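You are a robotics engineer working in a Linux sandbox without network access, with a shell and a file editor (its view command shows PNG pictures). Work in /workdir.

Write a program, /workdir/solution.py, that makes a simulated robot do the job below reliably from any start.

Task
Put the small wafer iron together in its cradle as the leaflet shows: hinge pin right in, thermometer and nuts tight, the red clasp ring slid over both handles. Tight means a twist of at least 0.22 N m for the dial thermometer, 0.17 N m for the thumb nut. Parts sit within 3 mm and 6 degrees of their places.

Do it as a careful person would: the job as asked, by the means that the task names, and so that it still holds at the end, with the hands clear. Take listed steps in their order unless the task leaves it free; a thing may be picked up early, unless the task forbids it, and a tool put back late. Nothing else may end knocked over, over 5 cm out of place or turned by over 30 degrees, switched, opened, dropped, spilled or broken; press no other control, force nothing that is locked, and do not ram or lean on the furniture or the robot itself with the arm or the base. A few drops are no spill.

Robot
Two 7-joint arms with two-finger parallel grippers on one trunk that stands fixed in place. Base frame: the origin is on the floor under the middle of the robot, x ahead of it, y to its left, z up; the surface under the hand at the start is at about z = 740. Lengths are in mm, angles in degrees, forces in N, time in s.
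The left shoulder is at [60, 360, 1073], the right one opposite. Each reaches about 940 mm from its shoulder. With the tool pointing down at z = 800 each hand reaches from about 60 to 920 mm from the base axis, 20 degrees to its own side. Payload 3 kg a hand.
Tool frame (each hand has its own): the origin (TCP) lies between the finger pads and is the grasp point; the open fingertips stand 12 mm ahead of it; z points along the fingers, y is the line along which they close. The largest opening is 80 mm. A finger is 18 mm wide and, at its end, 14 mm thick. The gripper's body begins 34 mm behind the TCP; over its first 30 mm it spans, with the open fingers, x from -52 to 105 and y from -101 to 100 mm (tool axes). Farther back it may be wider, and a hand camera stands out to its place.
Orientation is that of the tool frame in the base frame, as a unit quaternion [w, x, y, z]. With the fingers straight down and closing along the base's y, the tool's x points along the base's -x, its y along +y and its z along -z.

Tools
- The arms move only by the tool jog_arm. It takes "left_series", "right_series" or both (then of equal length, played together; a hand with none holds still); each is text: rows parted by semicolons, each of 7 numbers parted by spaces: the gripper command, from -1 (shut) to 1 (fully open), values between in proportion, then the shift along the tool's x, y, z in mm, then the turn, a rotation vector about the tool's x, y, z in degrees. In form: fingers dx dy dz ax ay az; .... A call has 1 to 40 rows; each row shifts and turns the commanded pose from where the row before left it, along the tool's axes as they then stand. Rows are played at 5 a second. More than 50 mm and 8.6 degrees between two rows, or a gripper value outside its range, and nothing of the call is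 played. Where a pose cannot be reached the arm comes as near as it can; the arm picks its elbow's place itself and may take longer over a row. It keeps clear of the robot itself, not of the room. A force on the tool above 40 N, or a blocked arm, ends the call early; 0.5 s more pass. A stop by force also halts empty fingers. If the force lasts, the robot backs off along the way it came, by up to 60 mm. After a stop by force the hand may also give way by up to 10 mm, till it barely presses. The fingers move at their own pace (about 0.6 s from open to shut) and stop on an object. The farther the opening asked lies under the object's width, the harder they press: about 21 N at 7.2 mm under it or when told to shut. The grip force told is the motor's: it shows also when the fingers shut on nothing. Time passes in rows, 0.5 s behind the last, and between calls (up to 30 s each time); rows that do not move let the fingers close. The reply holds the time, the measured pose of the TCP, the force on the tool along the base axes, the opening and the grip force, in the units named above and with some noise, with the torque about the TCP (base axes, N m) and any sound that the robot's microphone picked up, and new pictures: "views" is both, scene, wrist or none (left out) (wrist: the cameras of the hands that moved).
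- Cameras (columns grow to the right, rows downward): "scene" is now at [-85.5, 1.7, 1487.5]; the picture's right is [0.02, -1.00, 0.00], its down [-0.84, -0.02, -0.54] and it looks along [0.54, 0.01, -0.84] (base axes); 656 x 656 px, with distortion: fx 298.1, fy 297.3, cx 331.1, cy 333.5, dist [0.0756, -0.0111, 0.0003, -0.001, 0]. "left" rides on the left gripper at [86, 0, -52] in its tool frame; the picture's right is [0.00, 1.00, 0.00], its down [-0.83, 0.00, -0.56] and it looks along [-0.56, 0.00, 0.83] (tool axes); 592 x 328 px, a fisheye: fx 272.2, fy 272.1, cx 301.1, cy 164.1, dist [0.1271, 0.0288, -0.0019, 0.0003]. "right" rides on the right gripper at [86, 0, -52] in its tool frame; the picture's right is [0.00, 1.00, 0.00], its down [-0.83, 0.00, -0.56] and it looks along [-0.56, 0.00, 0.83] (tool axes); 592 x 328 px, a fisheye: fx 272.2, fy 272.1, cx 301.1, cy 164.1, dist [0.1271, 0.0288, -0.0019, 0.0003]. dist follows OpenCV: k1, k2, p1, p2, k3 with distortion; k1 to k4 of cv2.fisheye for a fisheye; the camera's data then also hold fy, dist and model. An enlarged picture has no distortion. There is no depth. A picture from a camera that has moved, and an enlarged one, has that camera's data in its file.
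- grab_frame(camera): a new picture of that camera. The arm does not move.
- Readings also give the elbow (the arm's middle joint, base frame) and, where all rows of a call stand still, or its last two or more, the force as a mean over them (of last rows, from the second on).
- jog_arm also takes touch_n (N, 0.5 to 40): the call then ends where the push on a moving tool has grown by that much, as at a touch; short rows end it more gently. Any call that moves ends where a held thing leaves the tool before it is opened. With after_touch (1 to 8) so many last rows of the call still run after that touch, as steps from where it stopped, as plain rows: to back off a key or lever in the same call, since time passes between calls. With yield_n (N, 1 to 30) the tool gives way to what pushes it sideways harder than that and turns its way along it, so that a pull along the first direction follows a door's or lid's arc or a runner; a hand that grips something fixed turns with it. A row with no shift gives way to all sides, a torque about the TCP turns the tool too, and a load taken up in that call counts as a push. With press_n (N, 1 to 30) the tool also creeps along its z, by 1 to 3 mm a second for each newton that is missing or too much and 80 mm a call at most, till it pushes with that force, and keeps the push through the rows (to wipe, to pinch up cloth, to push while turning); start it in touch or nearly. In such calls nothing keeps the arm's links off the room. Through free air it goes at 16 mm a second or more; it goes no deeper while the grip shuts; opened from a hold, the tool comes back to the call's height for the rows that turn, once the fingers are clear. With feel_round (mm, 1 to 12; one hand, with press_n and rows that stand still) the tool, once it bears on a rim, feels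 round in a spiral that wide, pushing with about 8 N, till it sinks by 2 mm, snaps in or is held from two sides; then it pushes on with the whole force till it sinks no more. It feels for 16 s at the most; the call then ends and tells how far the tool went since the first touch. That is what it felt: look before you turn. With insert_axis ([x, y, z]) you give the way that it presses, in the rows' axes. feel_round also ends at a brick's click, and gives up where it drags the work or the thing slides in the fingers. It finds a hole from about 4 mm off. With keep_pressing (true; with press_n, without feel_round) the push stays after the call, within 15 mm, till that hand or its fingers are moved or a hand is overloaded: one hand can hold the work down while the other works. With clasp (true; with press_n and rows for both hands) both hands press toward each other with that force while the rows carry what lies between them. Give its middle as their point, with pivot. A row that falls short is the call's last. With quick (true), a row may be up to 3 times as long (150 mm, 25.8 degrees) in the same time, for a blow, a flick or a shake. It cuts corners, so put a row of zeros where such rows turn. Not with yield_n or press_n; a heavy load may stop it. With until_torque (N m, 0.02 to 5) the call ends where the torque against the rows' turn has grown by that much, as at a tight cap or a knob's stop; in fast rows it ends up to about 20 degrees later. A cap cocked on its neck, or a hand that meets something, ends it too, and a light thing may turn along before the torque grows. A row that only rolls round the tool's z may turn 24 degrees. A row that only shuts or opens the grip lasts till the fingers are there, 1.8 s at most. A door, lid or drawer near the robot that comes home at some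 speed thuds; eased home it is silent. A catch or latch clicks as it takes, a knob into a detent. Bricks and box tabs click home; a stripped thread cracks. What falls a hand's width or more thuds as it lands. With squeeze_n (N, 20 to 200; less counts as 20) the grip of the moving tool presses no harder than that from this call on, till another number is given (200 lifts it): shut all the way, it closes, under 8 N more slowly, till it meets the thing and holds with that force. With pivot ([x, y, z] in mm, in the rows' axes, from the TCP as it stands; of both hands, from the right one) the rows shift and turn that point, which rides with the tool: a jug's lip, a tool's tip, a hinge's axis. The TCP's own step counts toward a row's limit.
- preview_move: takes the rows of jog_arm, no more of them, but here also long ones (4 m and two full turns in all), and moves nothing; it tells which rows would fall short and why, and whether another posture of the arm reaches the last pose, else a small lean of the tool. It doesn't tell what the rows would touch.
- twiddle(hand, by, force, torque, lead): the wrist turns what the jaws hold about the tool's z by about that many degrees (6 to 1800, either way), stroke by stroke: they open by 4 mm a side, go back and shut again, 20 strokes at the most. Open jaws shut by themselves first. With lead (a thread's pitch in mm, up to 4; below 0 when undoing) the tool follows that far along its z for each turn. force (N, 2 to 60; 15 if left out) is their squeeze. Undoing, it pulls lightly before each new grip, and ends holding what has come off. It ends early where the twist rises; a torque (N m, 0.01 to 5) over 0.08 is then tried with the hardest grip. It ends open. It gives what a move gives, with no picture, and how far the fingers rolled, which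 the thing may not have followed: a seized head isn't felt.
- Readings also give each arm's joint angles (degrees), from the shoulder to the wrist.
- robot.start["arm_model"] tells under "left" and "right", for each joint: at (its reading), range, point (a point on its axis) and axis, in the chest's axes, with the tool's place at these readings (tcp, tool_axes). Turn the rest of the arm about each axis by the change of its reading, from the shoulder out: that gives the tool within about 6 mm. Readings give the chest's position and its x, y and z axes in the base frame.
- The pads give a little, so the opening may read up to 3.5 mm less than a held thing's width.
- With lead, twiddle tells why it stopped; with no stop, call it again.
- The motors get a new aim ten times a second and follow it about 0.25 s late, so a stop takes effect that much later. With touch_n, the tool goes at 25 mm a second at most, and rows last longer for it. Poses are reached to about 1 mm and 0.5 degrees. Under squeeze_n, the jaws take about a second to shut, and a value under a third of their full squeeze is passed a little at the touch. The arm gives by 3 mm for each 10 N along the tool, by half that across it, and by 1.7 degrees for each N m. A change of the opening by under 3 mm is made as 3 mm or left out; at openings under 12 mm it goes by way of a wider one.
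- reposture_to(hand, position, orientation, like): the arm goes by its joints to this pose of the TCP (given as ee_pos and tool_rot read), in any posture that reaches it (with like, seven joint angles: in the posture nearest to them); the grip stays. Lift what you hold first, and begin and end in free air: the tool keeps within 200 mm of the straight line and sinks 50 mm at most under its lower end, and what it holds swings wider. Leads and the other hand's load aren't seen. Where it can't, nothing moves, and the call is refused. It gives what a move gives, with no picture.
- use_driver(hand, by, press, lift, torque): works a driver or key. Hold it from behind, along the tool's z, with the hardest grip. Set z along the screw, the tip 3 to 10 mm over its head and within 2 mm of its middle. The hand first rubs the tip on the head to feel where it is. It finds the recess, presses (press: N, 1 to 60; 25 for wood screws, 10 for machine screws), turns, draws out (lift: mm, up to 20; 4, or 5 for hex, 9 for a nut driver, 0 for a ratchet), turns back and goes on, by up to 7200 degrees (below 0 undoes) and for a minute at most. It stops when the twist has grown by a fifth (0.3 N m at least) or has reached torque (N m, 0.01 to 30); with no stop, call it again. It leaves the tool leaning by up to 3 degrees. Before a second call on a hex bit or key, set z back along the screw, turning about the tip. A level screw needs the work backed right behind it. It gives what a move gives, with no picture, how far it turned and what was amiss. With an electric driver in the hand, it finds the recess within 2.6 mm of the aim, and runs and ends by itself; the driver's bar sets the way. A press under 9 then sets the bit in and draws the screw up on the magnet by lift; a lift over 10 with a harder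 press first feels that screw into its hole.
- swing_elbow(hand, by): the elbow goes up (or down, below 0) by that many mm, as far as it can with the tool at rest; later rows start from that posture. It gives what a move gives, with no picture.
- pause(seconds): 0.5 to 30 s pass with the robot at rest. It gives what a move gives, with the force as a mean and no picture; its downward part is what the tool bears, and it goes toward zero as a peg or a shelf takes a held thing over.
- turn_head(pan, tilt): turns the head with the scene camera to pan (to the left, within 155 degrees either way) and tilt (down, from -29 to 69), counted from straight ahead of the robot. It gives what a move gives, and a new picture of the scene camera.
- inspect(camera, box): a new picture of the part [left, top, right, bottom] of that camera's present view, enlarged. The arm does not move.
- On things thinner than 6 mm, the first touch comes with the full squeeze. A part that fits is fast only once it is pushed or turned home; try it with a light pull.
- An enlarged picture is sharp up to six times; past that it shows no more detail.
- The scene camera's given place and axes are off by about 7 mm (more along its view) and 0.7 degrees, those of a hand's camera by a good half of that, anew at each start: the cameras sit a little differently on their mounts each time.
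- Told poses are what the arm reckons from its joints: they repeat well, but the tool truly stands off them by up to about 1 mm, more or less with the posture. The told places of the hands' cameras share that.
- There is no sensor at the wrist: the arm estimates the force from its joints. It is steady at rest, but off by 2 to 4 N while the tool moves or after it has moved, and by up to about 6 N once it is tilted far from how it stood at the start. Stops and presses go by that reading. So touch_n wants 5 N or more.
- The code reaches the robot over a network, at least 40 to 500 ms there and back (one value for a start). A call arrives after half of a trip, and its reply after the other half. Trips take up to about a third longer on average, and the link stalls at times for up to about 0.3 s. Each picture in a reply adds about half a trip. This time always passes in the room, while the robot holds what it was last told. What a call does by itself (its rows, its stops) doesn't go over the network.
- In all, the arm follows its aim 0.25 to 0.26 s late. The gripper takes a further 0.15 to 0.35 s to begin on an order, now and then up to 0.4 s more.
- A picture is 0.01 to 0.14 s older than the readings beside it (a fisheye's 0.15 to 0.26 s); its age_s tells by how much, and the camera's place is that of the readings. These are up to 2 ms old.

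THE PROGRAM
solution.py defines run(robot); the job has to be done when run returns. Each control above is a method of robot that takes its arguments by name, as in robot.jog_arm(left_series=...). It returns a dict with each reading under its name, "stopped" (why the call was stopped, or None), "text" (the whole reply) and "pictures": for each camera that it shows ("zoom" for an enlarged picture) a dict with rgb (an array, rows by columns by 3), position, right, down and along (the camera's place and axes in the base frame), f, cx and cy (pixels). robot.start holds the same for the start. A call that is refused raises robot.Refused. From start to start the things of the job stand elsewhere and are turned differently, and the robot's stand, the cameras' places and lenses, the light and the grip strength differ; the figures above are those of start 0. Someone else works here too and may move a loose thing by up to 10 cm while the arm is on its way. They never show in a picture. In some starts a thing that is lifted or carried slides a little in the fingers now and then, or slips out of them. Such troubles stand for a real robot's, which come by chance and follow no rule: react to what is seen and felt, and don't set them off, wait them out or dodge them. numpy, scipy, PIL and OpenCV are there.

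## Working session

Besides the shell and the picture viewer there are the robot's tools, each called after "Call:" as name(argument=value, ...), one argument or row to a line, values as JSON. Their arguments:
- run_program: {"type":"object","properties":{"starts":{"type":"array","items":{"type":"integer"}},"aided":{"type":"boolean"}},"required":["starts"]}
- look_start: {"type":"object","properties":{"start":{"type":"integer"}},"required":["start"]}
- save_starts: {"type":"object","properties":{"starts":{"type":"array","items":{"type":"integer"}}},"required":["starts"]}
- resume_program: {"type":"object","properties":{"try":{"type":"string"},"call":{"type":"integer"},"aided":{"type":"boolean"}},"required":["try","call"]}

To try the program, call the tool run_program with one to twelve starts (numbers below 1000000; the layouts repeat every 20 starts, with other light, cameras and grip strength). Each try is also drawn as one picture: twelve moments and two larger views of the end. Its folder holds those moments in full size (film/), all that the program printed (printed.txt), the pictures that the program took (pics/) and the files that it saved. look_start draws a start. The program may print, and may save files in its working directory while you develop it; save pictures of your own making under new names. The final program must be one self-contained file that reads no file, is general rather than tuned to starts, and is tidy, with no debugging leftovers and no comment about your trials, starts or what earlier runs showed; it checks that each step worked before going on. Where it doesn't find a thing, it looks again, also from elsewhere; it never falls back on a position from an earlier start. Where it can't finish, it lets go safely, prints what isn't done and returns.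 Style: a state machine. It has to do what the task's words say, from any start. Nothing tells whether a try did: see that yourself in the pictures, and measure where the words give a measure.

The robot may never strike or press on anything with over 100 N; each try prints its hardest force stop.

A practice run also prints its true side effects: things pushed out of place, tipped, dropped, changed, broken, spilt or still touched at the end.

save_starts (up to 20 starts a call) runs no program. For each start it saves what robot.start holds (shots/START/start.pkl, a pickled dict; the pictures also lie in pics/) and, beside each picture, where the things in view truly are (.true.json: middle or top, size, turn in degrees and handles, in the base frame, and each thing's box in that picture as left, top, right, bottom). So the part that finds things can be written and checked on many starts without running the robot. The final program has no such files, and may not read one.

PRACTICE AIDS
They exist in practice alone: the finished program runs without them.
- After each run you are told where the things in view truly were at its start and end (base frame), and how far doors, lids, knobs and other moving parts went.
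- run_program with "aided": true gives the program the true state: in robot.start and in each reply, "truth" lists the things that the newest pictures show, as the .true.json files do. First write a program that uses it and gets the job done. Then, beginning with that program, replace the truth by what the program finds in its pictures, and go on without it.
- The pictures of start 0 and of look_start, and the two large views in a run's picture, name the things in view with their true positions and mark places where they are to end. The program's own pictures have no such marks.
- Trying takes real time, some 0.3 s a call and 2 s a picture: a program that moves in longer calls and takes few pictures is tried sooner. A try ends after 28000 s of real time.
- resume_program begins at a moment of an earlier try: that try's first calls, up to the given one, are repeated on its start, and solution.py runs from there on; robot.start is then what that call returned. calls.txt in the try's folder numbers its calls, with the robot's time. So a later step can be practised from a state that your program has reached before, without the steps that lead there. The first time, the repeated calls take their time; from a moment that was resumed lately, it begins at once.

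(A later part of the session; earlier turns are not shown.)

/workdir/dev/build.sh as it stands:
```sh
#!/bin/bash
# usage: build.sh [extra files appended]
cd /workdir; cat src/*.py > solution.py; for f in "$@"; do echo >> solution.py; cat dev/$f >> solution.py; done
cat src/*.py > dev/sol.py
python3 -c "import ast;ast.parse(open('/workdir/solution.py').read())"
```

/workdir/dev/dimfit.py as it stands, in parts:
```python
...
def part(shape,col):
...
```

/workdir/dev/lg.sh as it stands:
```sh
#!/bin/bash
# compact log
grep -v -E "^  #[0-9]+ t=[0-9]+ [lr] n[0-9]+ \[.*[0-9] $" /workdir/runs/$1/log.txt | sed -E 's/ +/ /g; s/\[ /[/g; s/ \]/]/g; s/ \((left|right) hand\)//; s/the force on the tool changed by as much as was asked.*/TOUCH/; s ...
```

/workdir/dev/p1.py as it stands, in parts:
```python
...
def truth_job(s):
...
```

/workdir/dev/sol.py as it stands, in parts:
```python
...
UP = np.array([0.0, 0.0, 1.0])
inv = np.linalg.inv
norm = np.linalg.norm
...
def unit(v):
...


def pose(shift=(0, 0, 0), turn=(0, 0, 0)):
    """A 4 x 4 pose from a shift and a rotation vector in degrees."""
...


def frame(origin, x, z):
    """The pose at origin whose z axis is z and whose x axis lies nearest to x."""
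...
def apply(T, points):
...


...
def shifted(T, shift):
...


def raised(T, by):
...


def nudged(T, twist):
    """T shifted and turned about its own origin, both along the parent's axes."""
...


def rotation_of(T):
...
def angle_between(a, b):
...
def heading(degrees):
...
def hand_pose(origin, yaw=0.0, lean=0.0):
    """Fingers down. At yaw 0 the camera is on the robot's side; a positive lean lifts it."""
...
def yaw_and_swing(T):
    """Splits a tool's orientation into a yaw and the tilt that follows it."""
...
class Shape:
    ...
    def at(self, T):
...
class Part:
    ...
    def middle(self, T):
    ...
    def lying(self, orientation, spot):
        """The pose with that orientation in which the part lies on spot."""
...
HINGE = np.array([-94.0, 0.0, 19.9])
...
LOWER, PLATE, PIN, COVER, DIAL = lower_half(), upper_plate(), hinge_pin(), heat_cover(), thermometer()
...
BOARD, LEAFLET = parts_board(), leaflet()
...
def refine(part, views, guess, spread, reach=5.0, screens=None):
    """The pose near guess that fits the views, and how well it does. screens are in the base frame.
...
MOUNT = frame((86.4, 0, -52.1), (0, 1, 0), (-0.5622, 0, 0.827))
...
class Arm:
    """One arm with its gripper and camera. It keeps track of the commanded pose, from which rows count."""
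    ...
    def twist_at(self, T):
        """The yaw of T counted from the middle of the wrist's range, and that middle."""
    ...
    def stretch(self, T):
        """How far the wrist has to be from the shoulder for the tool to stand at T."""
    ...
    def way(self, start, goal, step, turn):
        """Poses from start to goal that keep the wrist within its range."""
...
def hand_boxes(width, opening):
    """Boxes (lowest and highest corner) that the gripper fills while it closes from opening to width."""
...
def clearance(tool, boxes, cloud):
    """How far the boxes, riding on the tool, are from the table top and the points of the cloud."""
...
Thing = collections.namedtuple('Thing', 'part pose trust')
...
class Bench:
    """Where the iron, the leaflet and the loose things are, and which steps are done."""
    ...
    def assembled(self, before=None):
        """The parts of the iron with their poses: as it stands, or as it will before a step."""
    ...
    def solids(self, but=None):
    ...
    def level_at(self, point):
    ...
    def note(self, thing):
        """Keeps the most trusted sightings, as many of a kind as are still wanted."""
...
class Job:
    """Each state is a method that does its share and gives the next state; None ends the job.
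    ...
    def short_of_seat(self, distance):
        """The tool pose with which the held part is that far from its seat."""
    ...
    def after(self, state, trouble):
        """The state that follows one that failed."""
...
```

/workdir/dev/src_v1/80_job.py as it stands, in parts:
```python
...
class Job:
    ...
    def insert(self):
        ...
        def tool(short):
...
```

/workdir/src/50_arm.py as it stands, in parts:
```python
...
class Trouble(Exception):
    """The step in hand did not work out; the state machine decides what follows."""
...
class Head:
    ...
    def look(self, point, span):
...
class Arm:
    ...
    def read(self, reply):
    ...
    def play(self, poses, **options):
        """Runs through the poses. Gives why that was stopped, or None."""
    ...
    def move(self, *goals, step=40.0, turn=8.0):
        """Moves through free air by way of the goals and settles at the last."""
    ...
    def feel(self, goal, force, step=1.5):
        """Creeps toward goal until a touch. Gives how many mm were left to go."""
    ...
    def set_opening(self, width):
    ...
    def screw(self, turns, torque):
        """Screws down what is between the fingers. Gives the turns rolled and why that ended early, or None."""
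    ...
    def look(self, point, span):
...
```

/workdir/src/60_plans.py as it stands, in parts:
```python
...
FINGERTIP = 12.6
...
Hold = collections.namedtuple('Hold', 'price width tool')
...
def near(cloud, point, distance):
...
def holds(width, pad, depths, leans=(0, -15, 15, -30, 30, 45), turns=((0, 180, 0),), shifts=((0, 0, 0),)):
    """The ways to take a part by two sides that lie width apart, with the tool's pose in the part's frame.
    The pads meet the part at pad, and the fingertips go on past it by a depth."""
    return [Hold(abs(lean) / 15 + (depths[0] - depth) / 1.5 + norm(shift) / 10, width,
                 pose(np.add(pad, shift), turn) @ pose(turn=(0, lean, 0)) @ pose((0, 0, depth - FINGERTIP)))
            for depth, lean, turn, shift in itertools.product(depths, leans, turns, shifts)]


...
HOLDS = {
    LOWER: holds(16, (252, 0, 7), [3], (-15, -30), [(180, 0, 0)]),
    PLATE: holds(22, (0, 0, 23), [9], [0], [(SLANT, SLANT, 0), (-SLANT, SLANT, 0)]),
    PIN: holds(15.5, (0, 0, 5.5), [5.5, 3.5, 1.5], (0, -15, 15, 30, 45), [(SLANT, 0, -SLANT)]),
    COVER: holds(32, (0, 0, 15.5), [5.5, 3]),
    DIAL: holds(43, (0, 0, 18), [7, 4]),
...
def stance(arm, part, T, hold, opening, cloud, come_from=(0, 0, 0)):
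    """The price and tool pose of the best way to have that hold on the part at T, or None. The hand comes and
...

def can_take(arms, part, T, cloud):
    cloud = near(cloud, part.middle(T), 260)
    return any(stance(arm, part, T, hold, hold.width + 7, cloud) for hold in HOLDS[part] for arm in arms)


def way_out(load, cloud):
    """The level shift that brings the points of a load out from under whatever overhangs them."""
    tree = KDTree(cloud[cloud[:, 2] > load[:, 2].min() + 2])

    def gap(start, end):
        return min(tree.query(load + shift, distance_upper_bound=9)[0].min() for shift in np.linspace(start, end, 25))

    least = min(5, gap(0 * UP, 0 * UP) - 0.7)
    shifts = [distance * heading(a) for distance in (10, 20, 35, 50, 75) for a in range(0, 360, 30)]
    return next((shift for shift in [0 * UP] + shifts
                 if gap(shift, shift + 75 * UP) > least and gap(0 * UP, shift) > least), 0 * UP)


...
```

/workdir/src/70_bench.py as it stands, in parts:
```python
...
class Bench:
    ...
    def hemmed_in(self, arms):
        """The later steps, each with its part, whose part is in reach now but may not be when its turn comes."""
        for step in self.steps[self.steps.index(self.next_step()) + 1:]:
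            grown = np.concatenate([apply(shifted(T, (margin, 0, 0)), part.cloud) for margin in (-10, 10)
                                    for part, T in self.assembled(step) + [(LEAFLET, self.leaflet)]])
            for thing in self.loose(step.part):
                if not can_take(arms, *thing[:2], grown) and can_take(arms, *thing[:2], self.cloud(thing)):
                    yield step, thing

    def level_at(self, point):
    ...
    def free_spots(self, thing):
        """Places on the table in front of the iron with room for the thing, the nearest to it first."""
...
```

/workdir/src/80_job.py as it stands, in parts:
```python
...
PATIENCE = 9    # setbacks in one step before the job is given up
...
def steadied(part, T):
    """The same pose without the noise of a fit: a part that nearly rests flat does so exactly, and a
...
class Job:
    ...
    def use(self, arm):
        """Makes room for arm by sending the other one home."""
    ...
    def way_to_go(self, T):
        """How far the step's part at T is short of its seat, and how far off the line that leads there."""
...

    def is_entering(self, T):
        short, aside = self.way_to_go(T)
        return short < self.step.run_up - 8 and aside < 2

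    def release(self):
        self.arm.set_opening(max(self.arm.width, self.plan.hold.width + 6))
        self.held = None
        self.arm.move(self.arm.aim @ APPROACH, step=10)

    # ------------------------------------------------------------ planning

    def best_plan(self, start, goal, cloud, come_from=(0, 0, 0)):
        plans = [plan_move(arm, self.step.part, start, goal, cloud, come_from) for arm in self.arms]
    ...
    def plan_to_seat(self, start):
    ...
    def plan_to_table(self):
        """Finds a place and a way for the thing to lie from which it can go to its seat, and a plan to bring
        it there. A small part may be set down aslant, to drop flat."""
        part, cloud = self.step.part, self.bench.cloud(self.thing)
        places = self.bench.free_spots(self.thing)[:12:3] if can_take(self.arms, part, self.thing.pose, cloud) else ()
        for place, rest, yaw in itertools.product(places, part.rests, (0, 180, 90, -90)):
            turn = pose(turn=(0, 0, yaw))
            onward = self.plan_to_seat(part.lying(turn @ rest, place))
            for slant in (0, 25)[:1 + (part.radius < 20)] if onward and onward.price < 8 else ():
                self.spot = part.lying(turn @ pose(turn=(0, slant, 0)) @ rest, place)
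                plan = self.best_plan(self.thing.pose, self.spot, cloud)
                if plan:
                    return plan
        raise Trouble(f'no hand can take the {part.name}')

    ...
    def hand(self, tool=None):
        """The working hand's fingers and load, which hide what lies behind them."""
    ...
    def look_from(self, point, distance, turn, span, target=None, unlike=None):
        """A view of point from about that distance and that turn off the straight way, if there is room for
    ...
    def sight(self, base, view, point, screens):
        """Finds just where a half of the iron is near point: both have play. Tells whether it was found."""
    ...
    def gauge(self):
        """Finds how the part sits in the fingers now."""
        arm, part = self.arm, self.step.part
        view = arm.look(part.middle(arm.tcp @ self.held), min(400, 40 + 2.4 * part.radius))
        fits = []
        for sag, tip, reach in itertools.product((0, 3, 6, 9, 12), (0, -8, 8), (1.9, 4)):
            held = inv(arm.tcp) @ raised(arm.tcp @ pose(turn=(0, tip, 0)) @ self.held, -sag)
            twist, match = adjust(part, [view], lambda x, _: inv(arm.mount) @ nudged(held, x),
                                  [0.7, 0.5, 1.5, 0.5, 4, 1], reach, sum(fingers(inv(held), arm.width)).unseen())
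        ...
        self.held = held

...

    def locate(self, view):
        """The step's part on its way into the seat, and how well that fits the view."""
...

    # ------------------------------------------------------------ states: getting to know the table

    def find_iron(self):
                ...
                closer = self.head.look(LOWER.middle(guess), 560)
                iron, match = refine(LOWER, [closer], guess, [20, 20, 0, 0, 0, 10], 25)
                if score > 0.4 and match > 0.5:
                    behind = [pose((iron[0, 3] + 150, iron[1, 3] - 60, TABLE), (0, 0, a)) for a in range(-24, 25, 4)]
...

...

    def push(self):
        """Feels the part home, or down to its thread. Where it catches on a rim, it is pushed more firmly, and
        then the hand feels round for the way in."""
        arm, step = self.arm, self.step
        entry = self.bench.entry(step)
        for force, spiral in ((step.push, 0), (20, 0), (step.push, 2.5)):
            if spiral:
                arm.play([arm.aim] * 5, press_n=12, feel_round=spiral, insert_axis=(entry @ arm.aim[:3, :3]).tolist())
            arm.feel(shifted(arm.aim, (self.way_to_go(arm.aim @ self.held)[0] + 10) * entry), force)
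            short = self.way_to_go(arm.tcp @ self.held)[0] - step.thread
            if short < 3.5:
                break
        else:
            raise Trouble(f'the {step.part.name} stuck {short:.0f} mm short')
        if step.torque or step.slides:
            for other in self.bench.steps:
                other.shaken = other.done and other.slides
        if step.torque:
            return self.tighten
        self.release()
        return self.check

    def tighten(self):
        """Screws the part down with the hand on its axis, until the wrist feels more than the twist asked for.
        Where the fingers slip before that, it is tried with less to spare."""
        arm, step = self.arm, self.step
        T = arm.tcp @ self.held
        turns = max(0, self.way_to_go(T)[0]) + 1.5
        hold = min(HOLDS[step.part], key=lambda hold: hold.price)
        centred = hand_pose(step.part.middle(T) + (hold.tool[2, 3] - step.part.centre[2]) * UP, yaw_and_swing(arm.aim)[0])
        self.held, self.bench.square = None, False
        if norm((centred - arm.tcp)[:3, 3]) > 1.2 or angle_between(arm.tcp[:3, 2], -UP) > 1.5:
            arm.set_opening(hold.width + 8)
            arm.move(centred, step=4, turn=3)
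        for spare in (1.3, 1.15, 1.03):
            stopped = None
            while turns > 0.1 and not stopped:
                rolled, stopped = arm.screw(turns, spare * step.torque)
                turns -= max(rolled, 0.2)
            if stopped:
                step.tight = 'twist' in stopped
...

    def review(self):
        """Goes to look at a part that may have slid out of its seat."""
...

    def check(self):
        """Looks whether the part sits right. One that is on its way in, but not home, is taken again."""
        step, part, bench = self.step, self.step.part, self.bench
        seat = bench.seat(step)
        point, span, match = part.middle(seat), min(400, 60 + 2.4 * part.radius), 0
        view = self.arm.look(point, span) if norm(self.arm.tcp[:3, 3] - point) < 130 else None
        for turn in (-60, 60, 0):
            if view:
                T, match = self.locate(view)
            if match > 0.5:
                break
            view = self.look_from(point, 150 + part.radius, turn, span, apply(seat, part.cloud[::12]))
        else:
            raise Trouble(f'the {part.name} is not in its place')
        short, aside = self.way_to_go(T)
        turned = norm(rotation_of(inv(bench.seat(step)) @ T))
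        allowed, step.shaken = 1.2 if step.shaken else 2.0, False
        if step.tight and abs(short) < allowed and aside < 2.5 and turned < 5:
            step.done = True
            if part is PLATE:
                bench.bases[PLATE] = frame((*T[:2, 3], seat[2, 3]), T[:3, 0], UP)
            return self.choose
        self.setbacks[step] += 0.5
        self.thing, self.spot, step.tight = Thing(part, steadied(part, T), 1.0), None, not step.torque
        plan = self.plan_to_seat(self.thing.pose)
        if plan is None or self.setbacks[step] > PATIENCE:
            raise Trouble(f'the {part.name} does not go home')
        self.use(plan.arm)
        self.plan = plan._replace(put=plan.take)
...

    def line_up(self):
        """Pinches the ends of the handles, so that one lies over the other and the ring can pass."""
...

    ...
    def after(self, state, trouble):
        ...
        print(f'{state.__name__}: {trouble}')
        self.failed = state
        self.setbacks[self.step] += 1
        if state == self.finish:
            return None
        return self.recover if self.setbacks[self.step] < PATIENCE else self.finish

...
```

```bash
cd /workdir && python3 - <<'EOF'
def sub(path, old, new, count=1):
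    s=open(path).read(); assert s.count(old)>=1, (path, old); s=s.replace(old,new,count); open(path,'w').write(s)
p='src/60_plans.py'
s=open(p).read(); i=s.index('def can_take'); j=s.index('def way_out')
s=s[:i]+'''def price_to_take(arms, part, T, cloud):
    """The price of the best way to take the part at T; infinite if there is none."""
    cloud, best = near(cloud, part.middle(T), 260), np.inf
    for hold, arm in itertools.product(HOLDS[part], arms):
        found = stance(arm, part, T, hold, hold.width + 7, cloud) if hold.price < best - 0.5 else None
        if found:
            best = min(best, hold.price + found[0])
    return best


'''+s[j:]
open(p,'w').write(s)
sub(p,'''    return [Hold(abs(lean) / 15 + (depths[0] - depth) / 1.5 + norm(shift) / 10, width,
                 pose(np.add(pad, shift), turn) @ pose(turn=(0, lean, 0)) @ pose((0, 0, depth - FINGERTIP)))
            for depth, lean, turn, shift in itertools.product(depths, leans, turns, shifts)]
''','''    ways = [Hold(abs(lean) / 15 + (depths[0] - depth) / 1.5 + norm(shift) / 10, width,
                 pose(np.add(pad, shift), turn) @ pose(turn=(0, lean, 0)) @ pose((0, 0, depth - FINGERTIP)))
            for depth, lean, turn, shift in itertools.product(depths, leans, turns, shifts)]
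    return sorted(ways, key=lambda hold: hold.price)
''')
p='src/70_bench.py'
sub(p,'''        """The later steps, each with its part, whose part is in reach now but may not be when its turn comes."""''',
'''        """The later steps, each with its part, whose part will be much harder to take when its turn comes."""''')
sub(p,'''                if not can_take(arms, *thing[:2], grown) and can_take(arms, *thing[:2], self.cloud(thing)):
                    yield step, thing
''','''                later = price_to_take(arms, *thing[:2], grown)
                if later > 3 and later > price_to_take(arms, *thing[:2], self.cloud(thing)) + 2.5:
                    yield step, thing
''')
p='src/80_job.py'
sub(p,'''        places = self.bench.free_spots(self.thing)[:12:3] if can_take(self.arms, part, self.thing.pose, cloud) else ()
        for place, rest, yaw in itertools.product(places, part.rests, (0, 180, 90, -90)):
''','''        in_reach = price_to_take(self.arms, part, self.thing.pose, cloud) < np.inf
        places = self.bench.free_spots(self.thing)[:12:3] if in_reach else ()
        for place, rest, yaw in itertools.product(places, part.rests, (0, 180, 90, -90)):
''')
sub(p,"hold = min(HOLDS[step.part], key=lambda hold: hold.price)","hold = HOLDS[step.part][0]")
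EOF
dev/build.sh; cd dev; (python3 p1.py 0 1 2 3 4 5 6 7 8 9 > /tmp/a.txt &  python3 p1.py 10 11 12 13 14 15 16 17 18 19 > /tmp/b.txt; wait); cat /tmp/a.txt /tmp/b.txt | sed 's/\[(.*//'
```

```text
0 plate:r2 pin:l4 cover:l2 therm:r0 space:r2 space:r2 grip:r1 nut:r0 nut:r0 ring:r6 
1 EARLY spacer r1 sw0 yaw15->[392. -44.] plate:r2(5s) pin:r3 cover:l2 therm:r1 space:r2 space:r2 grip:r1 nut:r0 nut:r0 ring:r6 
2 plate:l1 pin:l4 cover:l2 therm:r0 space:r2 space:l7 grip:r1 nut:r0 nut:r0 ring:r5 
3 plate:l1 pin:l4 cover:l2 therm:r0 space:r2 space:r2 grip:r1 nut:r0 nut:r1 ring:r6 
4 plate:r2 pin:l4 cover:l2 therm:r0 space:r2 space:r2 grip:l0 nut:r0 nut:r0 ring:r6 
5 EARLY handle grip l1 sw0 yaw-76->[492.  -4.] plate:l2 pin:l4 cover:l2out[30. 17.] therm:r1 space:r2 space:r2 grip:r1 nut:r0 nut:r0 ring:r6 
6 plate:l1 pin:l4 cover:l2 therm:r3 space:r3 space:r2 grip:r9 nut:r1 nut:r2 ring:r5 
7 plate:l2 pin:l4 cover:l2 therm:r3 space:r2 space:r2 grip:r1 nut:r0 nut:r0 ring:r6 
8 EARLY spacer l1 sw0 yaw-15->[422.  36.] EARLY handle grip l3 sw0 yaw-14->[422. 486.] plate:l1(7s) pin:l4 cover:l2 therm:r0 space:r2 space:r2 grip:l0 nut:l0 nut:r0 ring:r5 
9 EARLY spacer r1 sw0 yaw105->[522.  36.] plate:l1 pin:l4 cover:l2 therm:r1 space:l2 space:l2 grip:r1 nut:l0 nut:r0 ring:r6 
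10 plate:l1 pin:l4 cover:l2 therm:r1 space:r2 space:r2 grip:r1 nut:r0 nut:r0 ring:r10 
11 EARLY spacer r3 sw0 yaw15->[582.  16.] EARLY spacer r2 sw0 yaw0->[622.  76.] plate:r2(10s) pin:r7 cover:l4 therm:r1 space:r2 space:r2 grip:r1 nut:r0 nut:r2 ring:r10 
12 EARLY spacer l4 sw15 yaw-135->[382. -14.] plate:l2(8s) pin:l4 cover:l2 therm:r0 space:r2 space:r2 grip:r1 nut:r0 nut:r0 ring:r6 
13 plate:l1 pin:l4 cover:l2 therm:r1 space:l2 space:r2 grip:r1 nut:l0 nut:r0 ring:r6 
14 plate:r2 pin:r5 cover:l2out[9. 5.] therm:r0 space:r2 space:r2 grip:r1 nut:r0 nut:r0 ring:r6 
15 plate:l1 pin:l4 cover:l2 therm:r0 space:r2 space:r2 grip:r1 nut:r0 nut:r1 ring:r5 
16 plate:r1 pin:l4 cover:l2 therm:r0 space:r2 space:r2 grip:r1 nut:r0 nut:r0 ring:r6 
17 plate:l1 pin:l4 cover:l2 therm:r0 space:r2 space:l2 grip:r1 nut:r0 nut:r0 ring:r6 
18 EARLY spacer r1 sw0 yaw30->[522. -14.] plate:l1(6s) pin:l4 cover:l2 therm:r1 space:r2 space:r2 grip:r1 nut:r0 nut:r0 ring:r6 
19 EARLY spacer r1 sw0 yaw30->[432. -14.] plate:l2(4s) pin:r4 cover:l2 therm:r0 space:r2 space:r2 grip:r1 nut:r0 nut:r0 ring:r6 
```

```bash
cd /workdir && for t in runs/02[6-9]_*; do dev/lg.sh $(basename $t) 250 | awk -v t=$(basename $t) '/^== /{if(p!=""){print p, "->", $2; p=""}} / best .*\] \[[^]]*\]$/{p=t" "$0}'; done | sed -E 's/ best / /; s/ z \[[^]]*\]//; s/ of \[[^]]*\]//' | sort -k2,3 -s | awk '{print}' | cut -c1-110
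```

```text
026_start22  clasp ring [125] [591. -218.8 777.5] 0.84 [2.7 0.9] -> grasp
026_start22  clasp ring [127] [591.1 -216. 777.6] 0.82 [1. 1.] -> choose
026_start22  clasp ring [131] [591.2 -216.9 777.8] 0.79 [0.8 0.7] -> choose
026_start25  clasp ring [99] [690.3 -167.5 778.4] 0.86 [1.3 0.3] -> choose
029_start43  clasp ring [92] [591.5 -166. 777.7] 0.87 [1.6 0.4] -> choose
029_start43  clasp ring [96] [590.7 -166.2 777.8] 0.91 [1. 0.2] -> choose
029_start48  clasp ring [115] [541.3 -67.2 777.4] 0.91 [4.2 0.4] -> grasp
029_start48  clasp ring [117] [541. -67. 777.7] 0.87 [2.7 0.3] -> grasp
029_start48  clasp ring [119] [541.1 -66.2 777.8] 0.95 [1.9 0.3] -> choose
026_start22  handle grip [100] [590.9 -150.7 804.5] 0.82 [-0.1 2.2] -> choose
026_start25  handle grip [72] [693.5 -100.4 804.9] 0.71 [0.2 0.8] -> choose
029_start40  handle grip [71] [601.3 -98.9 804.3] 0.85 [0.3 0.9] -> choose
029_start43  handle grip [66] [594.7 -98.1 805.] 0.85 [0.6 0.8] -> choose
029_start48  handle grip [79] [550.4 1. 804.8] 0.78 [0.1 0.5] -> choose
029_start50  handle grip [67] [691.7 -99.8 805.] 0.84 [0.7 0.5] -> choose
026_start22  heat cover [45] [591.9 22.9 799.7] 0.82 [0.7 0.3] -> choose
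026_start23  heat cover [37] [593.4 76.1 800.] 0.77 [1.1 0.3] -> choose
026_start25  heat cover [43] [695.1 75.7 799.8] 0.81 [0.8 0.2] -> choose
029_start40  heat cover [42] [594.1 75.2 798.9] 0.81 [-0.1 0.4] -> choose
029_start41  heat cover [37] [594.4 -23. 800.3] 0.68 [1.3 0.3] -> choose
029_start43  heat cover [37] [594.2 75.4 799.5] 0.8 [0.4 0.3] -> choose
029_start48  heat cover [49] [545.2 174.9 799.5] 0.77 [0.3 0.5] -> choose
029_start49  heat cover [37] [644.3 176.2 798.4] 0.79 [-0.5 0.4] -> choose
029_start50  heat cover [37] [693.3 76.3 798.9] 0.79 [-0.2 0.5] -> choose
026_start22  hinge pin [30] [588. 119.2 784.5] 0.93 [1.2 0.6] -> choose
026_start22  hinge pin [53] [588.2 117.7 784.2] 0.87 [0.3 0.] -> choose
026_start22  hinge pin [108] [587.2 117.6 784.] 0.92 [0.4 0.2] -> choose
026_start22  hinge pin [116] [587. 117.9 783.9] 0.87 [0.8 0.5] -> choose
026_start22  hinge pin [128] [585.8 120.2 783.8] 0.85 [1.9 0.7] -> grasp
026_start22  hinge pin [130] [587.9 119.3 784.2] 0.95 [0.8 0.3] -> choose
026_start23  hinge pin [30] [587.3 169.9 784.7] 0.84 [0.9 0.9] -> choose
026_start23  hinge pin [50] [584.8 169.9 784.2] 0.75 [0.7 0.9] -> choose
026_start24  hinge pin [38] [537.7 219.7 785.1] 0.86 [0.7 0.8] -> choose
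026_start25  hinge pin [36] [687.2 170.2 784.4] 0.86 [1. 0.7] -> choose
026_start25  hinge pin [51] [687.1 169.1 784.1] 0.91 [0.2 0.3] -> choose
026_start25  hinge pin [80] [687.1 168.2 784.2] 0.86 [0.1 0.3] -> choose
026_start25  hinge pin [88] [685.3 168.4 784.2] 0.86 [1.6 0.6] -> grasp
026_start25  hinge pin [90] [687.9 169.3 783.7] 0.83 [0.2 0.8] -> choose
026_start25  hinge pin [100] [686.5 171.4 784.3] 0.86 [0. 0.5] -> choose
029_start40  hinge pin [30] [587.9 170.5 784.6] 0.85 [0.7 0.2] -> choose
029_start40  hinge pin [50] [584.6 169.4 784.5] 0.69 [0.1 1.] -> choose
029_start40  hinge pin [84] [584.7 168.1 784.4] 0.89 [0.9 0.5] -> choose
029_start41  hinge pin [30] [586.7 71.1 784.5] 0.84 [0.8 1.] -> choose
029_start41  hinge pin [46] [586.1 69.6 783.7] 0.87 [-0.2 0.7] -> choose
029_start42  hinge pin [35] [588. 119.8 784.1] 0.57 [-4.1 2.1] -> recover
029_start43  hinge pin [30] [587.9 169.7 785.1] 0.87 [1.2 0.8] -> choose
029_start43  hinge pin [45] [587.1 169.3 784.4] 0.88 [-0.7 0.8] -> choose
029_start43  hinge pin [75] [586.1 169.4 784.5] 0.8 [0.6 0.9] -> choose
029_start43  hinge pin [83] [585.6 169.3 784.7] 0.78 [1.1 0.8] -> choose
029_start43  hinge pin [93] [584.7 170.5 784.8] 0.82 [1.5 1.] -> grasp
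029_start43  hinge pin [95] [587.9 169.9 784.9] 0.87 [1. 1.] -> choose
029_start45  hinge pin [32] [686.3 169.7 783.8] 0.36 [2.5 0.9] -> recover
029_start48  hinge pin [37] [537.3 269.8 784.7] 0.89 [0.8 0.8] -> choose
029_start48  hinge pin [58] [535.1 269.9 784.3] 0.83 [0.1 0.8] -> choose
029_start48  hinge pin [88] [534.7 268.5 784.7] 0.86 [1. 0.4] -> choose
029_start48  hinge pin [97] [534.8 269.5 784.2] 0.76 [0.6 0.6] -> choose
029_start48  hinge pin [120] [534.4 270.6 784.4] 0.85 [1.2 0.9] -> choose
029_start49  hinge pin [30] [636. 271.1 784.] 0.86 [0.6 0.7] -> choose
029_start50  hinge pin [30] [686.8 171. 784.2] 0.79 [0. 1.] -> choose
029_start50  hinge pin [46] [684.8 170. 784.4] 0.85 [0. 0.4] -> choose
029_start50  hinge pin [75] [683.7 169.6 784.5] 0.81 [1.1 0.3] -> choose
029_start50  hinge pin [83] [682.4 169.6 784.6] 0.78 [2.9 0.7] -> grasp
029_start50  hinge pin [85] [687.8 170.3 784.3] 0.87 [0.3 0.9] -> choose
029_start51  hinge pin [42] [723.3 69.7 784.8] 0.32 [15.6 1.] -> recover
029_start43  spacer [52] [594.5 -67.2 794.2] 0.74 [1.4 1.1] -> choose
029_start41  spacer [53] [599.4 -168.1 794.5] 0.77 [1.7 0.4] -> choose
029_start50  spacer [53] [690.4 -67.6 794.1] 0.76 [1.2 0.6] -> choose
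026_start23  spacer [57] [595.5 -67. 794.1] 0.73 [1.2 0.6] -> choose
029_start40  spacer [57] [599.4 -70. 793.6] 0.73 [0.9 0.4] -> choose
026_start25  spacer [58] [692.9 -71. 793.6] 0.72 [0.5 0.6] -> choose
029_start43  spacer [59] [594.6 -129.1 793.8] 0.62 [1.2 0.5] -> choose
026_start22  spacer [60] [591.1 -120.1 793.5] 0.74 [0.5 0.3] -> choose
029_start50  spacer [60] [690.4 -130.5 793.9] 0.73 [1.2 1.3] -> choose
026_start23  spacer [64] [596.6 -129.3 793.6] 0.66 [0.7 0.8] -> choose
029_start40  spacer [64] [601.6 -129.5 794.4] 0.67 [1.9 0.5] -> choose
026_start25  spacer [65] [694.2 -131.2 793.4] 0.72 [0.4 0.8] -> choose
029_start48  spacer [65] [548. 31.9 794.1] 0.72 [1. 0.4] -> choose
029_start48  spacer [72] [550.5 -28.9 794.] 0.75 [1. 0.4] -> choose
026_start22  spacer [88] [590.7 -180.4 794.5] 0.8 [1.6 0.5] -> choose
029_start43  thermometer [44] [592.8 75. 823.1] 0.79 [0.6 0.3] -> choose
029_start49  thermometer [44] [643.4 174.4 823.3] 0.77 [0.7 0.5] -> choose
029_start41  thermometer [45] [594.5 -23.6 822.4] 0.7 [-0.2 0.3] -> choose
029_start50  thermometer [45] [690.3 75.7 821.5] 0.73 [-0.9 0.2] -> choose
026_start23  thermometer [49] [593.2 75.4 823.7] 0.7 [1.1 1.6] -> choose
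029_start40  thermometer [49] [593.6 74.6 822.4] 0.77 [0.2 0.6] -> choose
026_start25  thermometer [50] [693.1 73.7 822.6] 0.74 [-0.3 0.6] -> choose
026_start22  thermometer [52] [591.4 22.9 822.8] 0.72 [-0.1 0.5] -> choose
029_start48  thermometer [57] [543.7 176.7 823.] 0.84 [0.2 0.9] -> choose
026_start22  thumb nut [107] [591.8 -122.3 818.8] 0.82 [1.1 0.9] -> choose
026_start22  thumb nut [115] [590.9 -181.3 817.8] 0.86 [0.1 0.6] -> choose
026_start25  thumb nut [79] [692.6 -70.8 818.2] 0.87 [0.1 0.2] -> choose
026_start25  thumb nut [87] [690.7 -131.9 818.8] 0.91 [0.7 0.3] -> choose
029_start40  thumb nut [78] [596.7 -69.1 819.2] 0.84 [1.7 0.5] -> grasp
029_start40  thumb nut [80] [595.4 -68.6 814.3] 0.6 [-3.2 2.4] -> grasp
029_start40  thumb nut [103] [583.3 -68.3 828.3] 0.78 [10.7 1.5] -> grasp
029_start40  thumb nut [105] [584.2 -69.2 829.9] 0.93 [12.3 1.1] -> grasp
029_start40  thumb nut [109] [584.6 -69.1 830.1] 0.95 [12.5 1.1] -> grasp
029_start40  thumb nut [111] [585.1 -69.7 830.8] 0.94 [13.3 1.] -> grasp
029_start43  thumb nut [74] [586.3 -68.1 819.5] 0.84 [1.6 0.6] -> choose
029_start43  thumb nut [82] [582.6 -128.6 817.3] 0.76 [-0.5 0.4] -> choose
029_start48  thumb nut [87] [539. 30.5 818.8] 0.91 [0.8 0.1] -> choose
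029_start48  thumb nut [96] [531.5 -28.5 819.5] 0.88 [1.5 0.6] -> choose
029_start50  thumb nut [74] [691.7 -70.5 818.4] 0.85 [0.8 0.9] -> choose
029_start50  thumb nut [82] [691.3 -130.9 818.3] 0.91 [0.6 0.1] -> choose
026_start22  upper plate [23] [594.1 -57.8 800.2] 0.81 [-0.4 2.] -> choose
026_start23  upper plate [23] [592.9 -7.6 800.1] 0.79 [-0.4 2.] -> choose
026_start24  upper plate [23] [542.6 44. 800.1] 0.82 [-1. 2.2] -> choose
026_start25  upper plate [29] [695.3 -7.3 800.2] 0.81 [-0.5 2.5] -> choose
029_start40  upper plate [23] [593. -6.2 800.3] 0.8 [-0.3 0.5] -> choose
029_start41  upper plate [23] [594.3 -105.4 800.4] 0.77 [-0. 1.7] -> choose
029_start42  upper plate [23] [593.4 -57.3 800.] 0.8 [-0.6 1.5] -> choose
029_start43  upper plate [23] [593.6 -6.8 800.3] 0.8 [-0.6 0.7] -> choose
029_start45  upper plate [23] [692.8 -6.3 800.6] 0.8 [-0.4 1.2] -> choose
029_start48  upper plate [30] [543.7 93.5 800.4] 0.81 [-0.5 1.9] -> choose
029_start49  upper plate [23] [643.5 94.6 800.] 0.82 [-0.9 1.2] -> choose
029_start50  upper plate [23] [693.2 -6.3 800.] 0.82 [-1.1 2.] -> choose
029_start51  upper plate [28] [741.3 -106.1 799.4] 0.86 [-0.8 0.7] -> choose
```

```bash
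cd /workdir && python3 - <<'EOF'
def sub(path, old, new, count=1):
    s=open(path).read(); assert s.count(old)>=1, (path, old); s=s.replace(old,new,count); open(path,'w').write(s)
def between(path,a,b,new):
    s=open(path).read(); i=s.index(a); j=s.index(b,i); open(path,'w').write(s[:i]+new+s[j:])
p='src/80_job.py'
sub(p,'''    def is_entering(self, T):
        short, aside = self.way_to_go(T)
        return short < self.step.run_up - 8 and aside < 2
''','''    def is_entering(self, T):
        """Tells whether the step's part at T is on its pin or in its hole, and so is to be pushed on."""
        short, aside = self.way_to_go(T)
        return short < self.step.run_up - 8 and aside < (6 if short < self.step.thread + 3 else 2)

    def is_home(self, T):
        step = self.step
        short, aside = self.way_to_go(T)
        allowed = 1.2 if step.shaken else 2.0 if step.slides else 2.8
        turned = norm(rotation_of(inv(self.bench.seat(step)) @ T))
        return step.tight and short < allowed and aside < 3.2 and turned < 5
''')
sub(p,"itertools.product((0, 3, 6, 9, 12), (0, -8, 8), (1.9, 4))","itertools.product(range(-6, 13, 3), (0, -8, 8), (1.9, 4))")
between(p,"    def locate(self, view):","    # ------------------------------------------------------------ states: getting",'''    def views_of_seat(self):
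        """Views of the step's seat: from where the hand is, if that is near, and then from other sides."""
        part, seat = self.step.part, self.bench.seat(self.step)
        point, span = part.middle(seat), min(400, 60 + 2.4 * part.radius)
        if norm(self.arm.tcp[:3, 3] - point) < 130:
            yield self.arm.look(point, span)
        yield from filter(None, (self.look_from(point, 150 + part.radius, turn, span, apply(seat, part.cloud[::12]))
                                 for turn in (-60, 60, 0)))

    def locate(self, view):
        """The step's part on its way into the seat, and how well that fits the view."""
        bench, step = self.bench, self.step
        part, seat = step.part, bench.seat(step)
        if not self.sight(step.base, view, part.middle(seat), self.hand() + part.solid.at(seat)):
            return seat, 0.0
        seat, entry, screens = bench.seat(step), bench.entry(step), self.hand() + bench.solids(but=part)
        spread = [2, 2, 1.5, 1, 1, 1.5] if part is PLATE else np.r_[0.7 + 1.3 * abs(entry), 1.5, 1.5, 1.5]
        fits = [refine(part, [view], shifted(seat, -short * entry), spread, reach, screens)
                for short in np.arange(0, min(step.run_up - 8, 25), 3) for reach in (1.9, 3)]
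        return max([(seat, 0.0)] + [fit for fit in fits if self.way_to_go(fit[0])[0] > -2.2],
                   key=lambda fit: fit[1] - 0.005 * self.way_to_go(fit[0])[0])

''')
between(p,"    def push(self):","    def review(self):",'''    def push(self):
        """Feels the part home, or down to its thread. Where it catches on a rim, it is pushed more firmly, and
        then the hand feels round for the way in."""
        arm, step = self.arm, self.step
        entry = self.bench.entry(step)
        for force, spiral in ((step.push, 0), (20, 0), (step.push, 2.5))[:3 - (step.part is PIN)]:
            if spiral:
                arm.play([arm.aim] * 5, press_n=12, feel_round=spiral, insert_axis=(entry @ arm.aim[:3, :3]).tolist())
            arm.feel(shifted(arm.aim, (self.way_to_go(arm.aim @ self.held)[0] + 10) * entry), force)
            short, aside = self.way_to_go(arm.tcp @ self.held)
            if short < step.thread + 3.5 and aside < 7:
                break
        else:
            raise Trouble(f'the {step.part.name} stuck {short:.0f} mm short')
        if step.torque or step.slides:
            for other in self.bench.steps:
                other.shaken = other.done and other.slides
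        if step.torque:
            return self.tighten
        self.release()
        return self.check

    def tighten(self):
        """Screws the part down with the hand on its axis, until the wrist feels more than the twist asked for.
        Where the fingers slip before that, it is tried with less to spare."""
        arm, step, hold = self.arm, self.step, HOLDS[self.step.part][0]
        T = arm.tcp @ self.held
        short = self.way_to_go(T)[0]
        turns = max(short, step.thread - step.turns - 0.5, 0)
        height = turns - short + hold.tool[2, 3] - step.part.centre[2]
        centred = hand_pose(step.part.middle(T) + height * UP, yaw_and_swing(arm.aim)[0])
        self.held, self.bench.square = None, False
        if norm((centred - arm.tcp)[:3, 3]) > 1.2 or angle_between(arm.tcp[:3, 2], -UP) > 1.5:
            arm.set_opening(hold.width + 8)
            arm.move(centred, step=4, turn=3)
        turns += 2
        for spare in (1.3, 1.15, 1.03):
            stopped = None
            while turns > 0.1 and not stopped:
                rolled, stopped = arm.screw(turns, spare * step.torque)
                turns -= max(rolled, 0.2)
                step.turns += rolled
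            if stopped:
                step.tight = 'twist' in stopped
                break
            turns = 0.2
        self.release()
        return self.check

''')
between(p,"    def check(self):","    def line_up(self):",'''    def check(self):
        """Looks whether the part sits right. One that is on its way in, but not home, is taken again."""
        step, part, bench = self.step, self.step.part, self.bench
        fits = []
        for view in self.views_of_seat():
            T, match = self.locate(view)
            fits += [T] * (match > 0.5)
            if match > 0.7 or len(fits) > 1 or match > 0.5 and self.is_home(T):
                break
        felt_home = step.torque and step.tight and step.turns > step.thread - 2
        step.done, step.shaken = self.is_home(fits[-1]) if fits else bool(felt_home), False
        if step.done:
            if part is PLATE:
                bench.bases[PLATE] = frame((*T[:2, 3], bench.seat(step)[2, 3]), T[:3, 0], UP)
            return self.choose
        if not fits:
            step.turns = 0.0
            raise Trouble(f'the {part.name} is not in its place')
        self.setbacks[step] += 0.5
        self.thing, self.spot, step.tight = Thing(part, steadied(part, fits[-1]), 1.0), None, not step.torque
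        plan = self.plan_to_seat(self.thing.pose)
        if plan is None or self.setbacks[step] > PATIENCE:
            raise Trouble(f'the {part.name} does not go home')
        self.use(plan.arm)
        self.plan = plan._replace(put=plan.take)
        return self.grasp

''')
sub(p,'''        self.failed = state
        self.setbacks[self.step] += 1
''','''        self.failed = state
        self.setbacks[self.step] += 1
        if state in (self.grasp, self.push):
            self.arm.mishaps.append(self.plan.take if state == self.grasp else self.plan.put)
''')
sub(p,'''                iron, match = refine(LOWER, [closer], guess, [20, 20, 0, 0, 0, 10], 25)
''','''                iron, match = max((refine(LOWER, [closer], shifted(guess, (x, 0, 0)), [20, 20, 0, 0, 0, 10], 25)
                                   for x in (0, 30, -30)), key=lambda fit: fit[1])
''')
EOF
dev/build.sh; cat dev/m9.py
```

```text
from ofl import *
tiles=[]
truth={40:(592,-5),41:(592,-105),42:(592,-55),43:(592,-5),44:(542,45),45:(692,-5),46:(742,45),47:(742,-5),48:(542,95),49:(642,95),50:(692,-5),51:(742,-105)}
for s,(x,y) in truth.items():
    v=view(f'029_start{s}',1)
    t=log_tones(v.rgb,8)-v.raw['wood']
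    px=np.int32(v.project(np.array([x,y+81,772.])))
    best=spot(LOWER,v,v.covered([],0),lambda _:TABLE+CRADLE_HEIGHT)
    print(s,v.raw['wood'].round(2),t[px[1]-8:px[1]+8,px[0]-8:px[0]+8].mean((0,1)).round(2),[(round(a,2),LOWER.middle(T)[:2].round()) for a,T in best[:3]])
    if s in(46,47,51):
        im=v.rgb[...,::-1].copy(); im[v.masks['black']]=(255,0,0); im[v.masks['brown']]=(0,0,255); tiles.append(cv2.resize(im[150:560,100:560],None,fx=1.1,fy=1.1))
cv2.imwrite('/tmp/m.png',np.hstack(tiles))
```

```bash
cd /workdir && sed -i 's|bench.bases\[PLATE\] = frame((\*T\[:2, 3\], bench.seat(step)\[2, 3\]), T\[:3, 0\], UP)|bench.bases[PLATE] = frame((*fits[-1][:2, 3], bench.seat(step)[2, 3]), fits[-1][:3, 0], UP)|' src/80_job.py && dev/build.sh && cat > dev/mock.py <<'EOF'
# kinematic mock: true perception, random moves and drops; reports planner troubles and hand collisions
import sys,traceback; sys.path.insert(0,'/workdir/dev')
import sol,p1
from p1 import *
class Refused(Exception): pass
def trial(s,seed,pm=0.25,pd=0.08,verbose=False):
    rng=np.random.default_rng(1000*seed+s)
    job=truth_job(s); b=job.bench; W=list(b.things); notes=[]; hold=[None]; seated={}
    job.robot=type('R',(),dict(Refused=Refused))()
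    def say(*a):
        notes.append(' '.join(map(str,a)))
        if verbose: print(*a)
    def fixed(): return [apply(T,p.cloud) for p,T in b.assembled()+[(LEAFLET,b.leaflet)]]
    def place(part,xy,rest=None,yaw=None,but=None):
        R=pose(turn=(0,0,rng.uniform(0,360) if yaw is None else yaw))@(part.rests[rng.integers(len(part.rests))] if rest is None else rest)
        if part is PIN: R=pose(turn=(0,0,rng.uniform(0,360)))@part.rests[0]
        T=part.lying(R,np.r_[xy,b.level_at(np.r_[xy,0])])
        other=np.concatenate(fixed()+[apply(t.pose,t.part.cloud) for t in W if t.part is not BOARD and t is not but])
        other=other[other[:,2]<T[2,3]+60]
        gap=KDTree(other[:,:2]).query(apply(T,part.cloud)[:,:2])[0].min()
        return T if gap>GAP and apply(T,part.cloud)[:,0].min()>260 else None
    def nearest(part,T): return min((t for t in W if t.part is part),key=lambda t:norm(part.middle(t.pose)-part.middle(T)),default=None)
    def rm(t): W[:]=[x for x in W if x is not t]
    def play(arm,poses,**o):
        cloud=np.concatenate(fixed()+[apply(t.pose,t.part.cloud) for t in W])
        for k,T in enumerate(poses):
            st=arm.stretch(T)
            if not 185<st<712: say('STRETCH',state.__name__,round(st),T[:3,3].round())
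            if abs(arm.twist_at(T)[0])>160: say('TWIST',state.__name__,arm.twist_at(T)[0].round())
            if state.__name__ not in('push','tighten','line_up') and not o:
                g=clearance(T,hand_boxes(max(arm.width,arm.opening)+3,max(arm.width,arm.opening)),near(cloud,T[:3,3],330))
                if g<=0: say('HIT',state.__name__,job.step and job.step.part.name,T[:3,3].round()); break
            if hold[0] and state.__name__ in('grasp','carry','set_down') and not o and T[2,3]>775 and rng.random()<pd/12:
                part,h=hold[0]; xy=part.middle(T@h)[:2]
                for r in range(5,200,3):
                    P=place(part,xy+rng.normal(0,r,2))
                    if P is not None: break
                W.append(Thing(part,P,1)); hold[0]=None; arm.width=0; arm.aim=arm.tcp=T
                say('drop',part.name,part.middle(P)[:2].round(),'z',P[2,2].round()); return 'left the tool'
        arm.aim=arm.tcp=poses[-1]
        if arm.opening>arm.width and not hold[0]: arm.width=arm.opening
    def set_opening(arm,w):
        arm.opening=float(np.clip(w,0,80))
        if w==0:
            arm.width=job.plan.hold.width-0.5
            if state.__name__=='grasp':
                part=job.step.part; t=nearest(part,job.thing.pose)
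                if job.step in seated: hold[0]=(part,inv(arm.tcp)@seated.pop(job.step))
                else: hold[0]=(part,inv(arm.tcp)@t.pose); rm(t)
        else:
            arm.width=arm.opening
            if hold[0]:
                part,h=hold[0]; hold[0]=None
                if state.__name__ in('push','tighten'): seated[job.step]=b.seat(job.step)
                else:
                    T=arm.tcp@h; T=min((pose(turn=(0,0,0))@T,),key=id) if job.spot is None else job.spot
                    r=min(part.rests,key=lambda r:min(angle_between(tw[:3,:3]@r[2,:3],T[2,:3]) for tw in part.twins))
                    d=min((tw[:3,:3]@r[2,:3] for tw in part.twins),key=lambda u:-u@T[2,:3])
                    ax=np.cross(T[:3,:3]@d,UP); R=pose(turn=unit(ax)*angle_between(T[:3,:3]@d,UP))@T
                    m=part.middle(T); W.append(Thing(part,part.lying(R,np.r_[m[:2],b.level_at(m)]),1))
    def feel(arm,goal,force,step=1.5):
        if state.__name__=='push':
            goal=job.short_of_seat(job.step.thread)
        play(arm,arm.way(arm.aim,goal,10,2),touch_n=1); return 0
    def screw(arm,turns,torque):
        arm.aim=arm.tcp=raised(arm.aim,-job.step.thread); 
        b.bases[PLATE]=b.centred[PLATE]@pose(HINGE,(0,0,rng.choice([-2,2])))@pose(-HINGE)
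        set_opening(arm,HOLDS[job.step.part][0].width+8); return job.step.thread,'twist'
    class V:
        def __init__(v,point,span,tool=None): v.point,v.span,v.tool=np.array(point),span,tool; v.eye=apply(tool,MOUNT[:3,3]) if tool is not None else None
    def take_stock(self,v,hand=()):
        self.things=[t for t in self.things if norm(t.part.middle(t.pose)-v.point)>v.span/2]
        for t in W:
            if norm(t.part.middle(t.pose)-v.point)<v.span*0.55: self.note(Thing(t.part,t.pose,0.8))
    def fit(part,views,guess,*a,**k):
        if job.step in seated: return guess,0.9
        t=nearest(part,guess)
        return (min((t.pose@tw for tw in part.twins),key=lambda T:norm(rotation_of(inv(T)@guess))),0.9) if t and views and norm(part.middle(t.pose)-part.middle(guess))<10 else (guess,0.1)
    Arm.play,Arm.set_opening,Arm.feel,Arm.screw=play,set_opening,feel,screw
    Arm.look=lambda arm,p,s:V(p,s,arm.tcp); Arm.settle=lambda arm,g,a:None; Arm.rest=lambda arm:None
    Bench.take_stock=take_stock; sol.refine=fit; sol.examine=fit
    job.head=type('H',(),dict(look=lambda s,p,span:V(p,span+200)))()
    Job.sight=lambda *a:True; Job.gauge=lambda s:None; Job.sight_tips=lambda s:0
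    Job.locate=lambda s,v:(b.seat(s.step),0.9 if s.step in seated else 0)
    for a in job.arms: a.width=a.opening=80
    state=job.choose; n=0; t0=time.time(); moved=0
    while state and n<400:
        n+=1
        if state==job.grasp and job.step not in seated and rng.random()<pm and moved<3:
            t=nearest(job.step.part,job.thing.pose)
            for _ in range(50):
                T=shifted(nudged(t.pose,np.r_[0,0,0,0,0,rng.uniform(-30,30)]),rng.uniform(40,100)*heading(rng.uniform(0,360)))
                P=place(t.part,t.part.middle(T)[:2],T if abs(t.pose[2,:3]).max()>0.999 else None,0,t)
                if P is not None: rm(t); W.append(Thing(t.part,P,1)); moved+=1; say('move',t.part.name,t.part.middle(P)[:2].round()); break
        if state==job.set_down: say('relay',job.step.part.name)
        if verbose: print('==',state.__name__,job.step and job.step.part.name)
        try: nxt=state()
        except (Trouble,Refused) as e:
            if 'has been moved' not in str(e) and 'left the tool' not in str(e): say('!!',state.__name__,e)
            nxt=job.after(state,e)
        except Exception: say('EXC',traceback.format_exc()[-700:]); break
        state=nxt
    ok=all(st.done for st in b.steps)
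    print(s,seed,'OK' if ok else 'FAIL',f'{time.time()-t0:.0f}s','; '.join(dict.fromkeys(notes))[:1200],flush=True)
    return job
GAP=12
sol.print=lambda *a:None
if __name__=='__main__':
    seed=int(sys.argv[1])
    for s in sys.argv[2:]:
        if s!='-v': trial(int(s),seed,verbose='-v' in sys.argv,**(dict(pm=0,pd=0) if seed==0 else {}))
EOF
cd dev; (timeout 560 python3 mock.py 0 0 1 2 3 4 5 6 7 8 9 > /tmp/a.txt 2>&1 &  timeout 560 python3 mock.py 0 10 11 12 13 14 15 16 17 18 19 > /tmp/b.txt 2>&1; wait); cat /tmp/a.txt /tmp/b.txt
```

```text
0 0 OK 28s 
1 0 OK 51s relay spacer
2 0 OK 42s !! grasp the left arm has no free way
3 0 OK 24s 
4 0 OK 27s 
5 0 OK 28s relay handle grip
6 0 OK 25s STRETCH tighten 713 [741. 125. 838.]; STRETCH tighten 722 [741. 125. 838.]; STRETCH tighten 731 [742. 126. 838.]; STRETCH tighten 740 [742. 126. 838.]; STRETCH tighten 750 [742. 126. 838.]; STRETCH tighten 750 [742. 126. 843.]; STRETCH tighten 750 [742. 126. 852.]; STRETCH tighten 749 [742. 126. 861.]; STRETCH tighten 749 [742. 126. 870.]; STRETCH tighten 750 [742. 126. 879.]; STRETCH review 750 [742. 126. 879.]; STRETCH review 715 [724.  92. 886.]
7 0 OK 23s STRETCH tighten 713 [742.  76. 838.]; STRETCH tighten 722 [742.  76. 838.]; STRETCH tighten 722 [742.  76. 843.]; STRETCH tighten 722 [742.  76. 852.]; STRETCH tighten 721 [742.  76. 861.]; STRETCH tighten 721 [742.  76. 870.]; STRETCH tighten 722 [742.  76. 879.]; STRETCH review 722 [742.  76. 879.]
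8 0 OK 40s relay spacer; relay handle grip
9 0 OK 33s relay spacer
10 0 OK 60s !! grasp the right arm has no free way; relay clasp ring
11 0 OK 63s relay spacer; relay clasp ring
12 0 OK 46s relay spacer
13 0 OK 25s 
14 0 OK 28s 
15 0 OK 25s 
16 0 OK 24s 
17 0 OK 23s 
18 0 OK 36s relay spacer
19 0 OK 34s relay spacer
```

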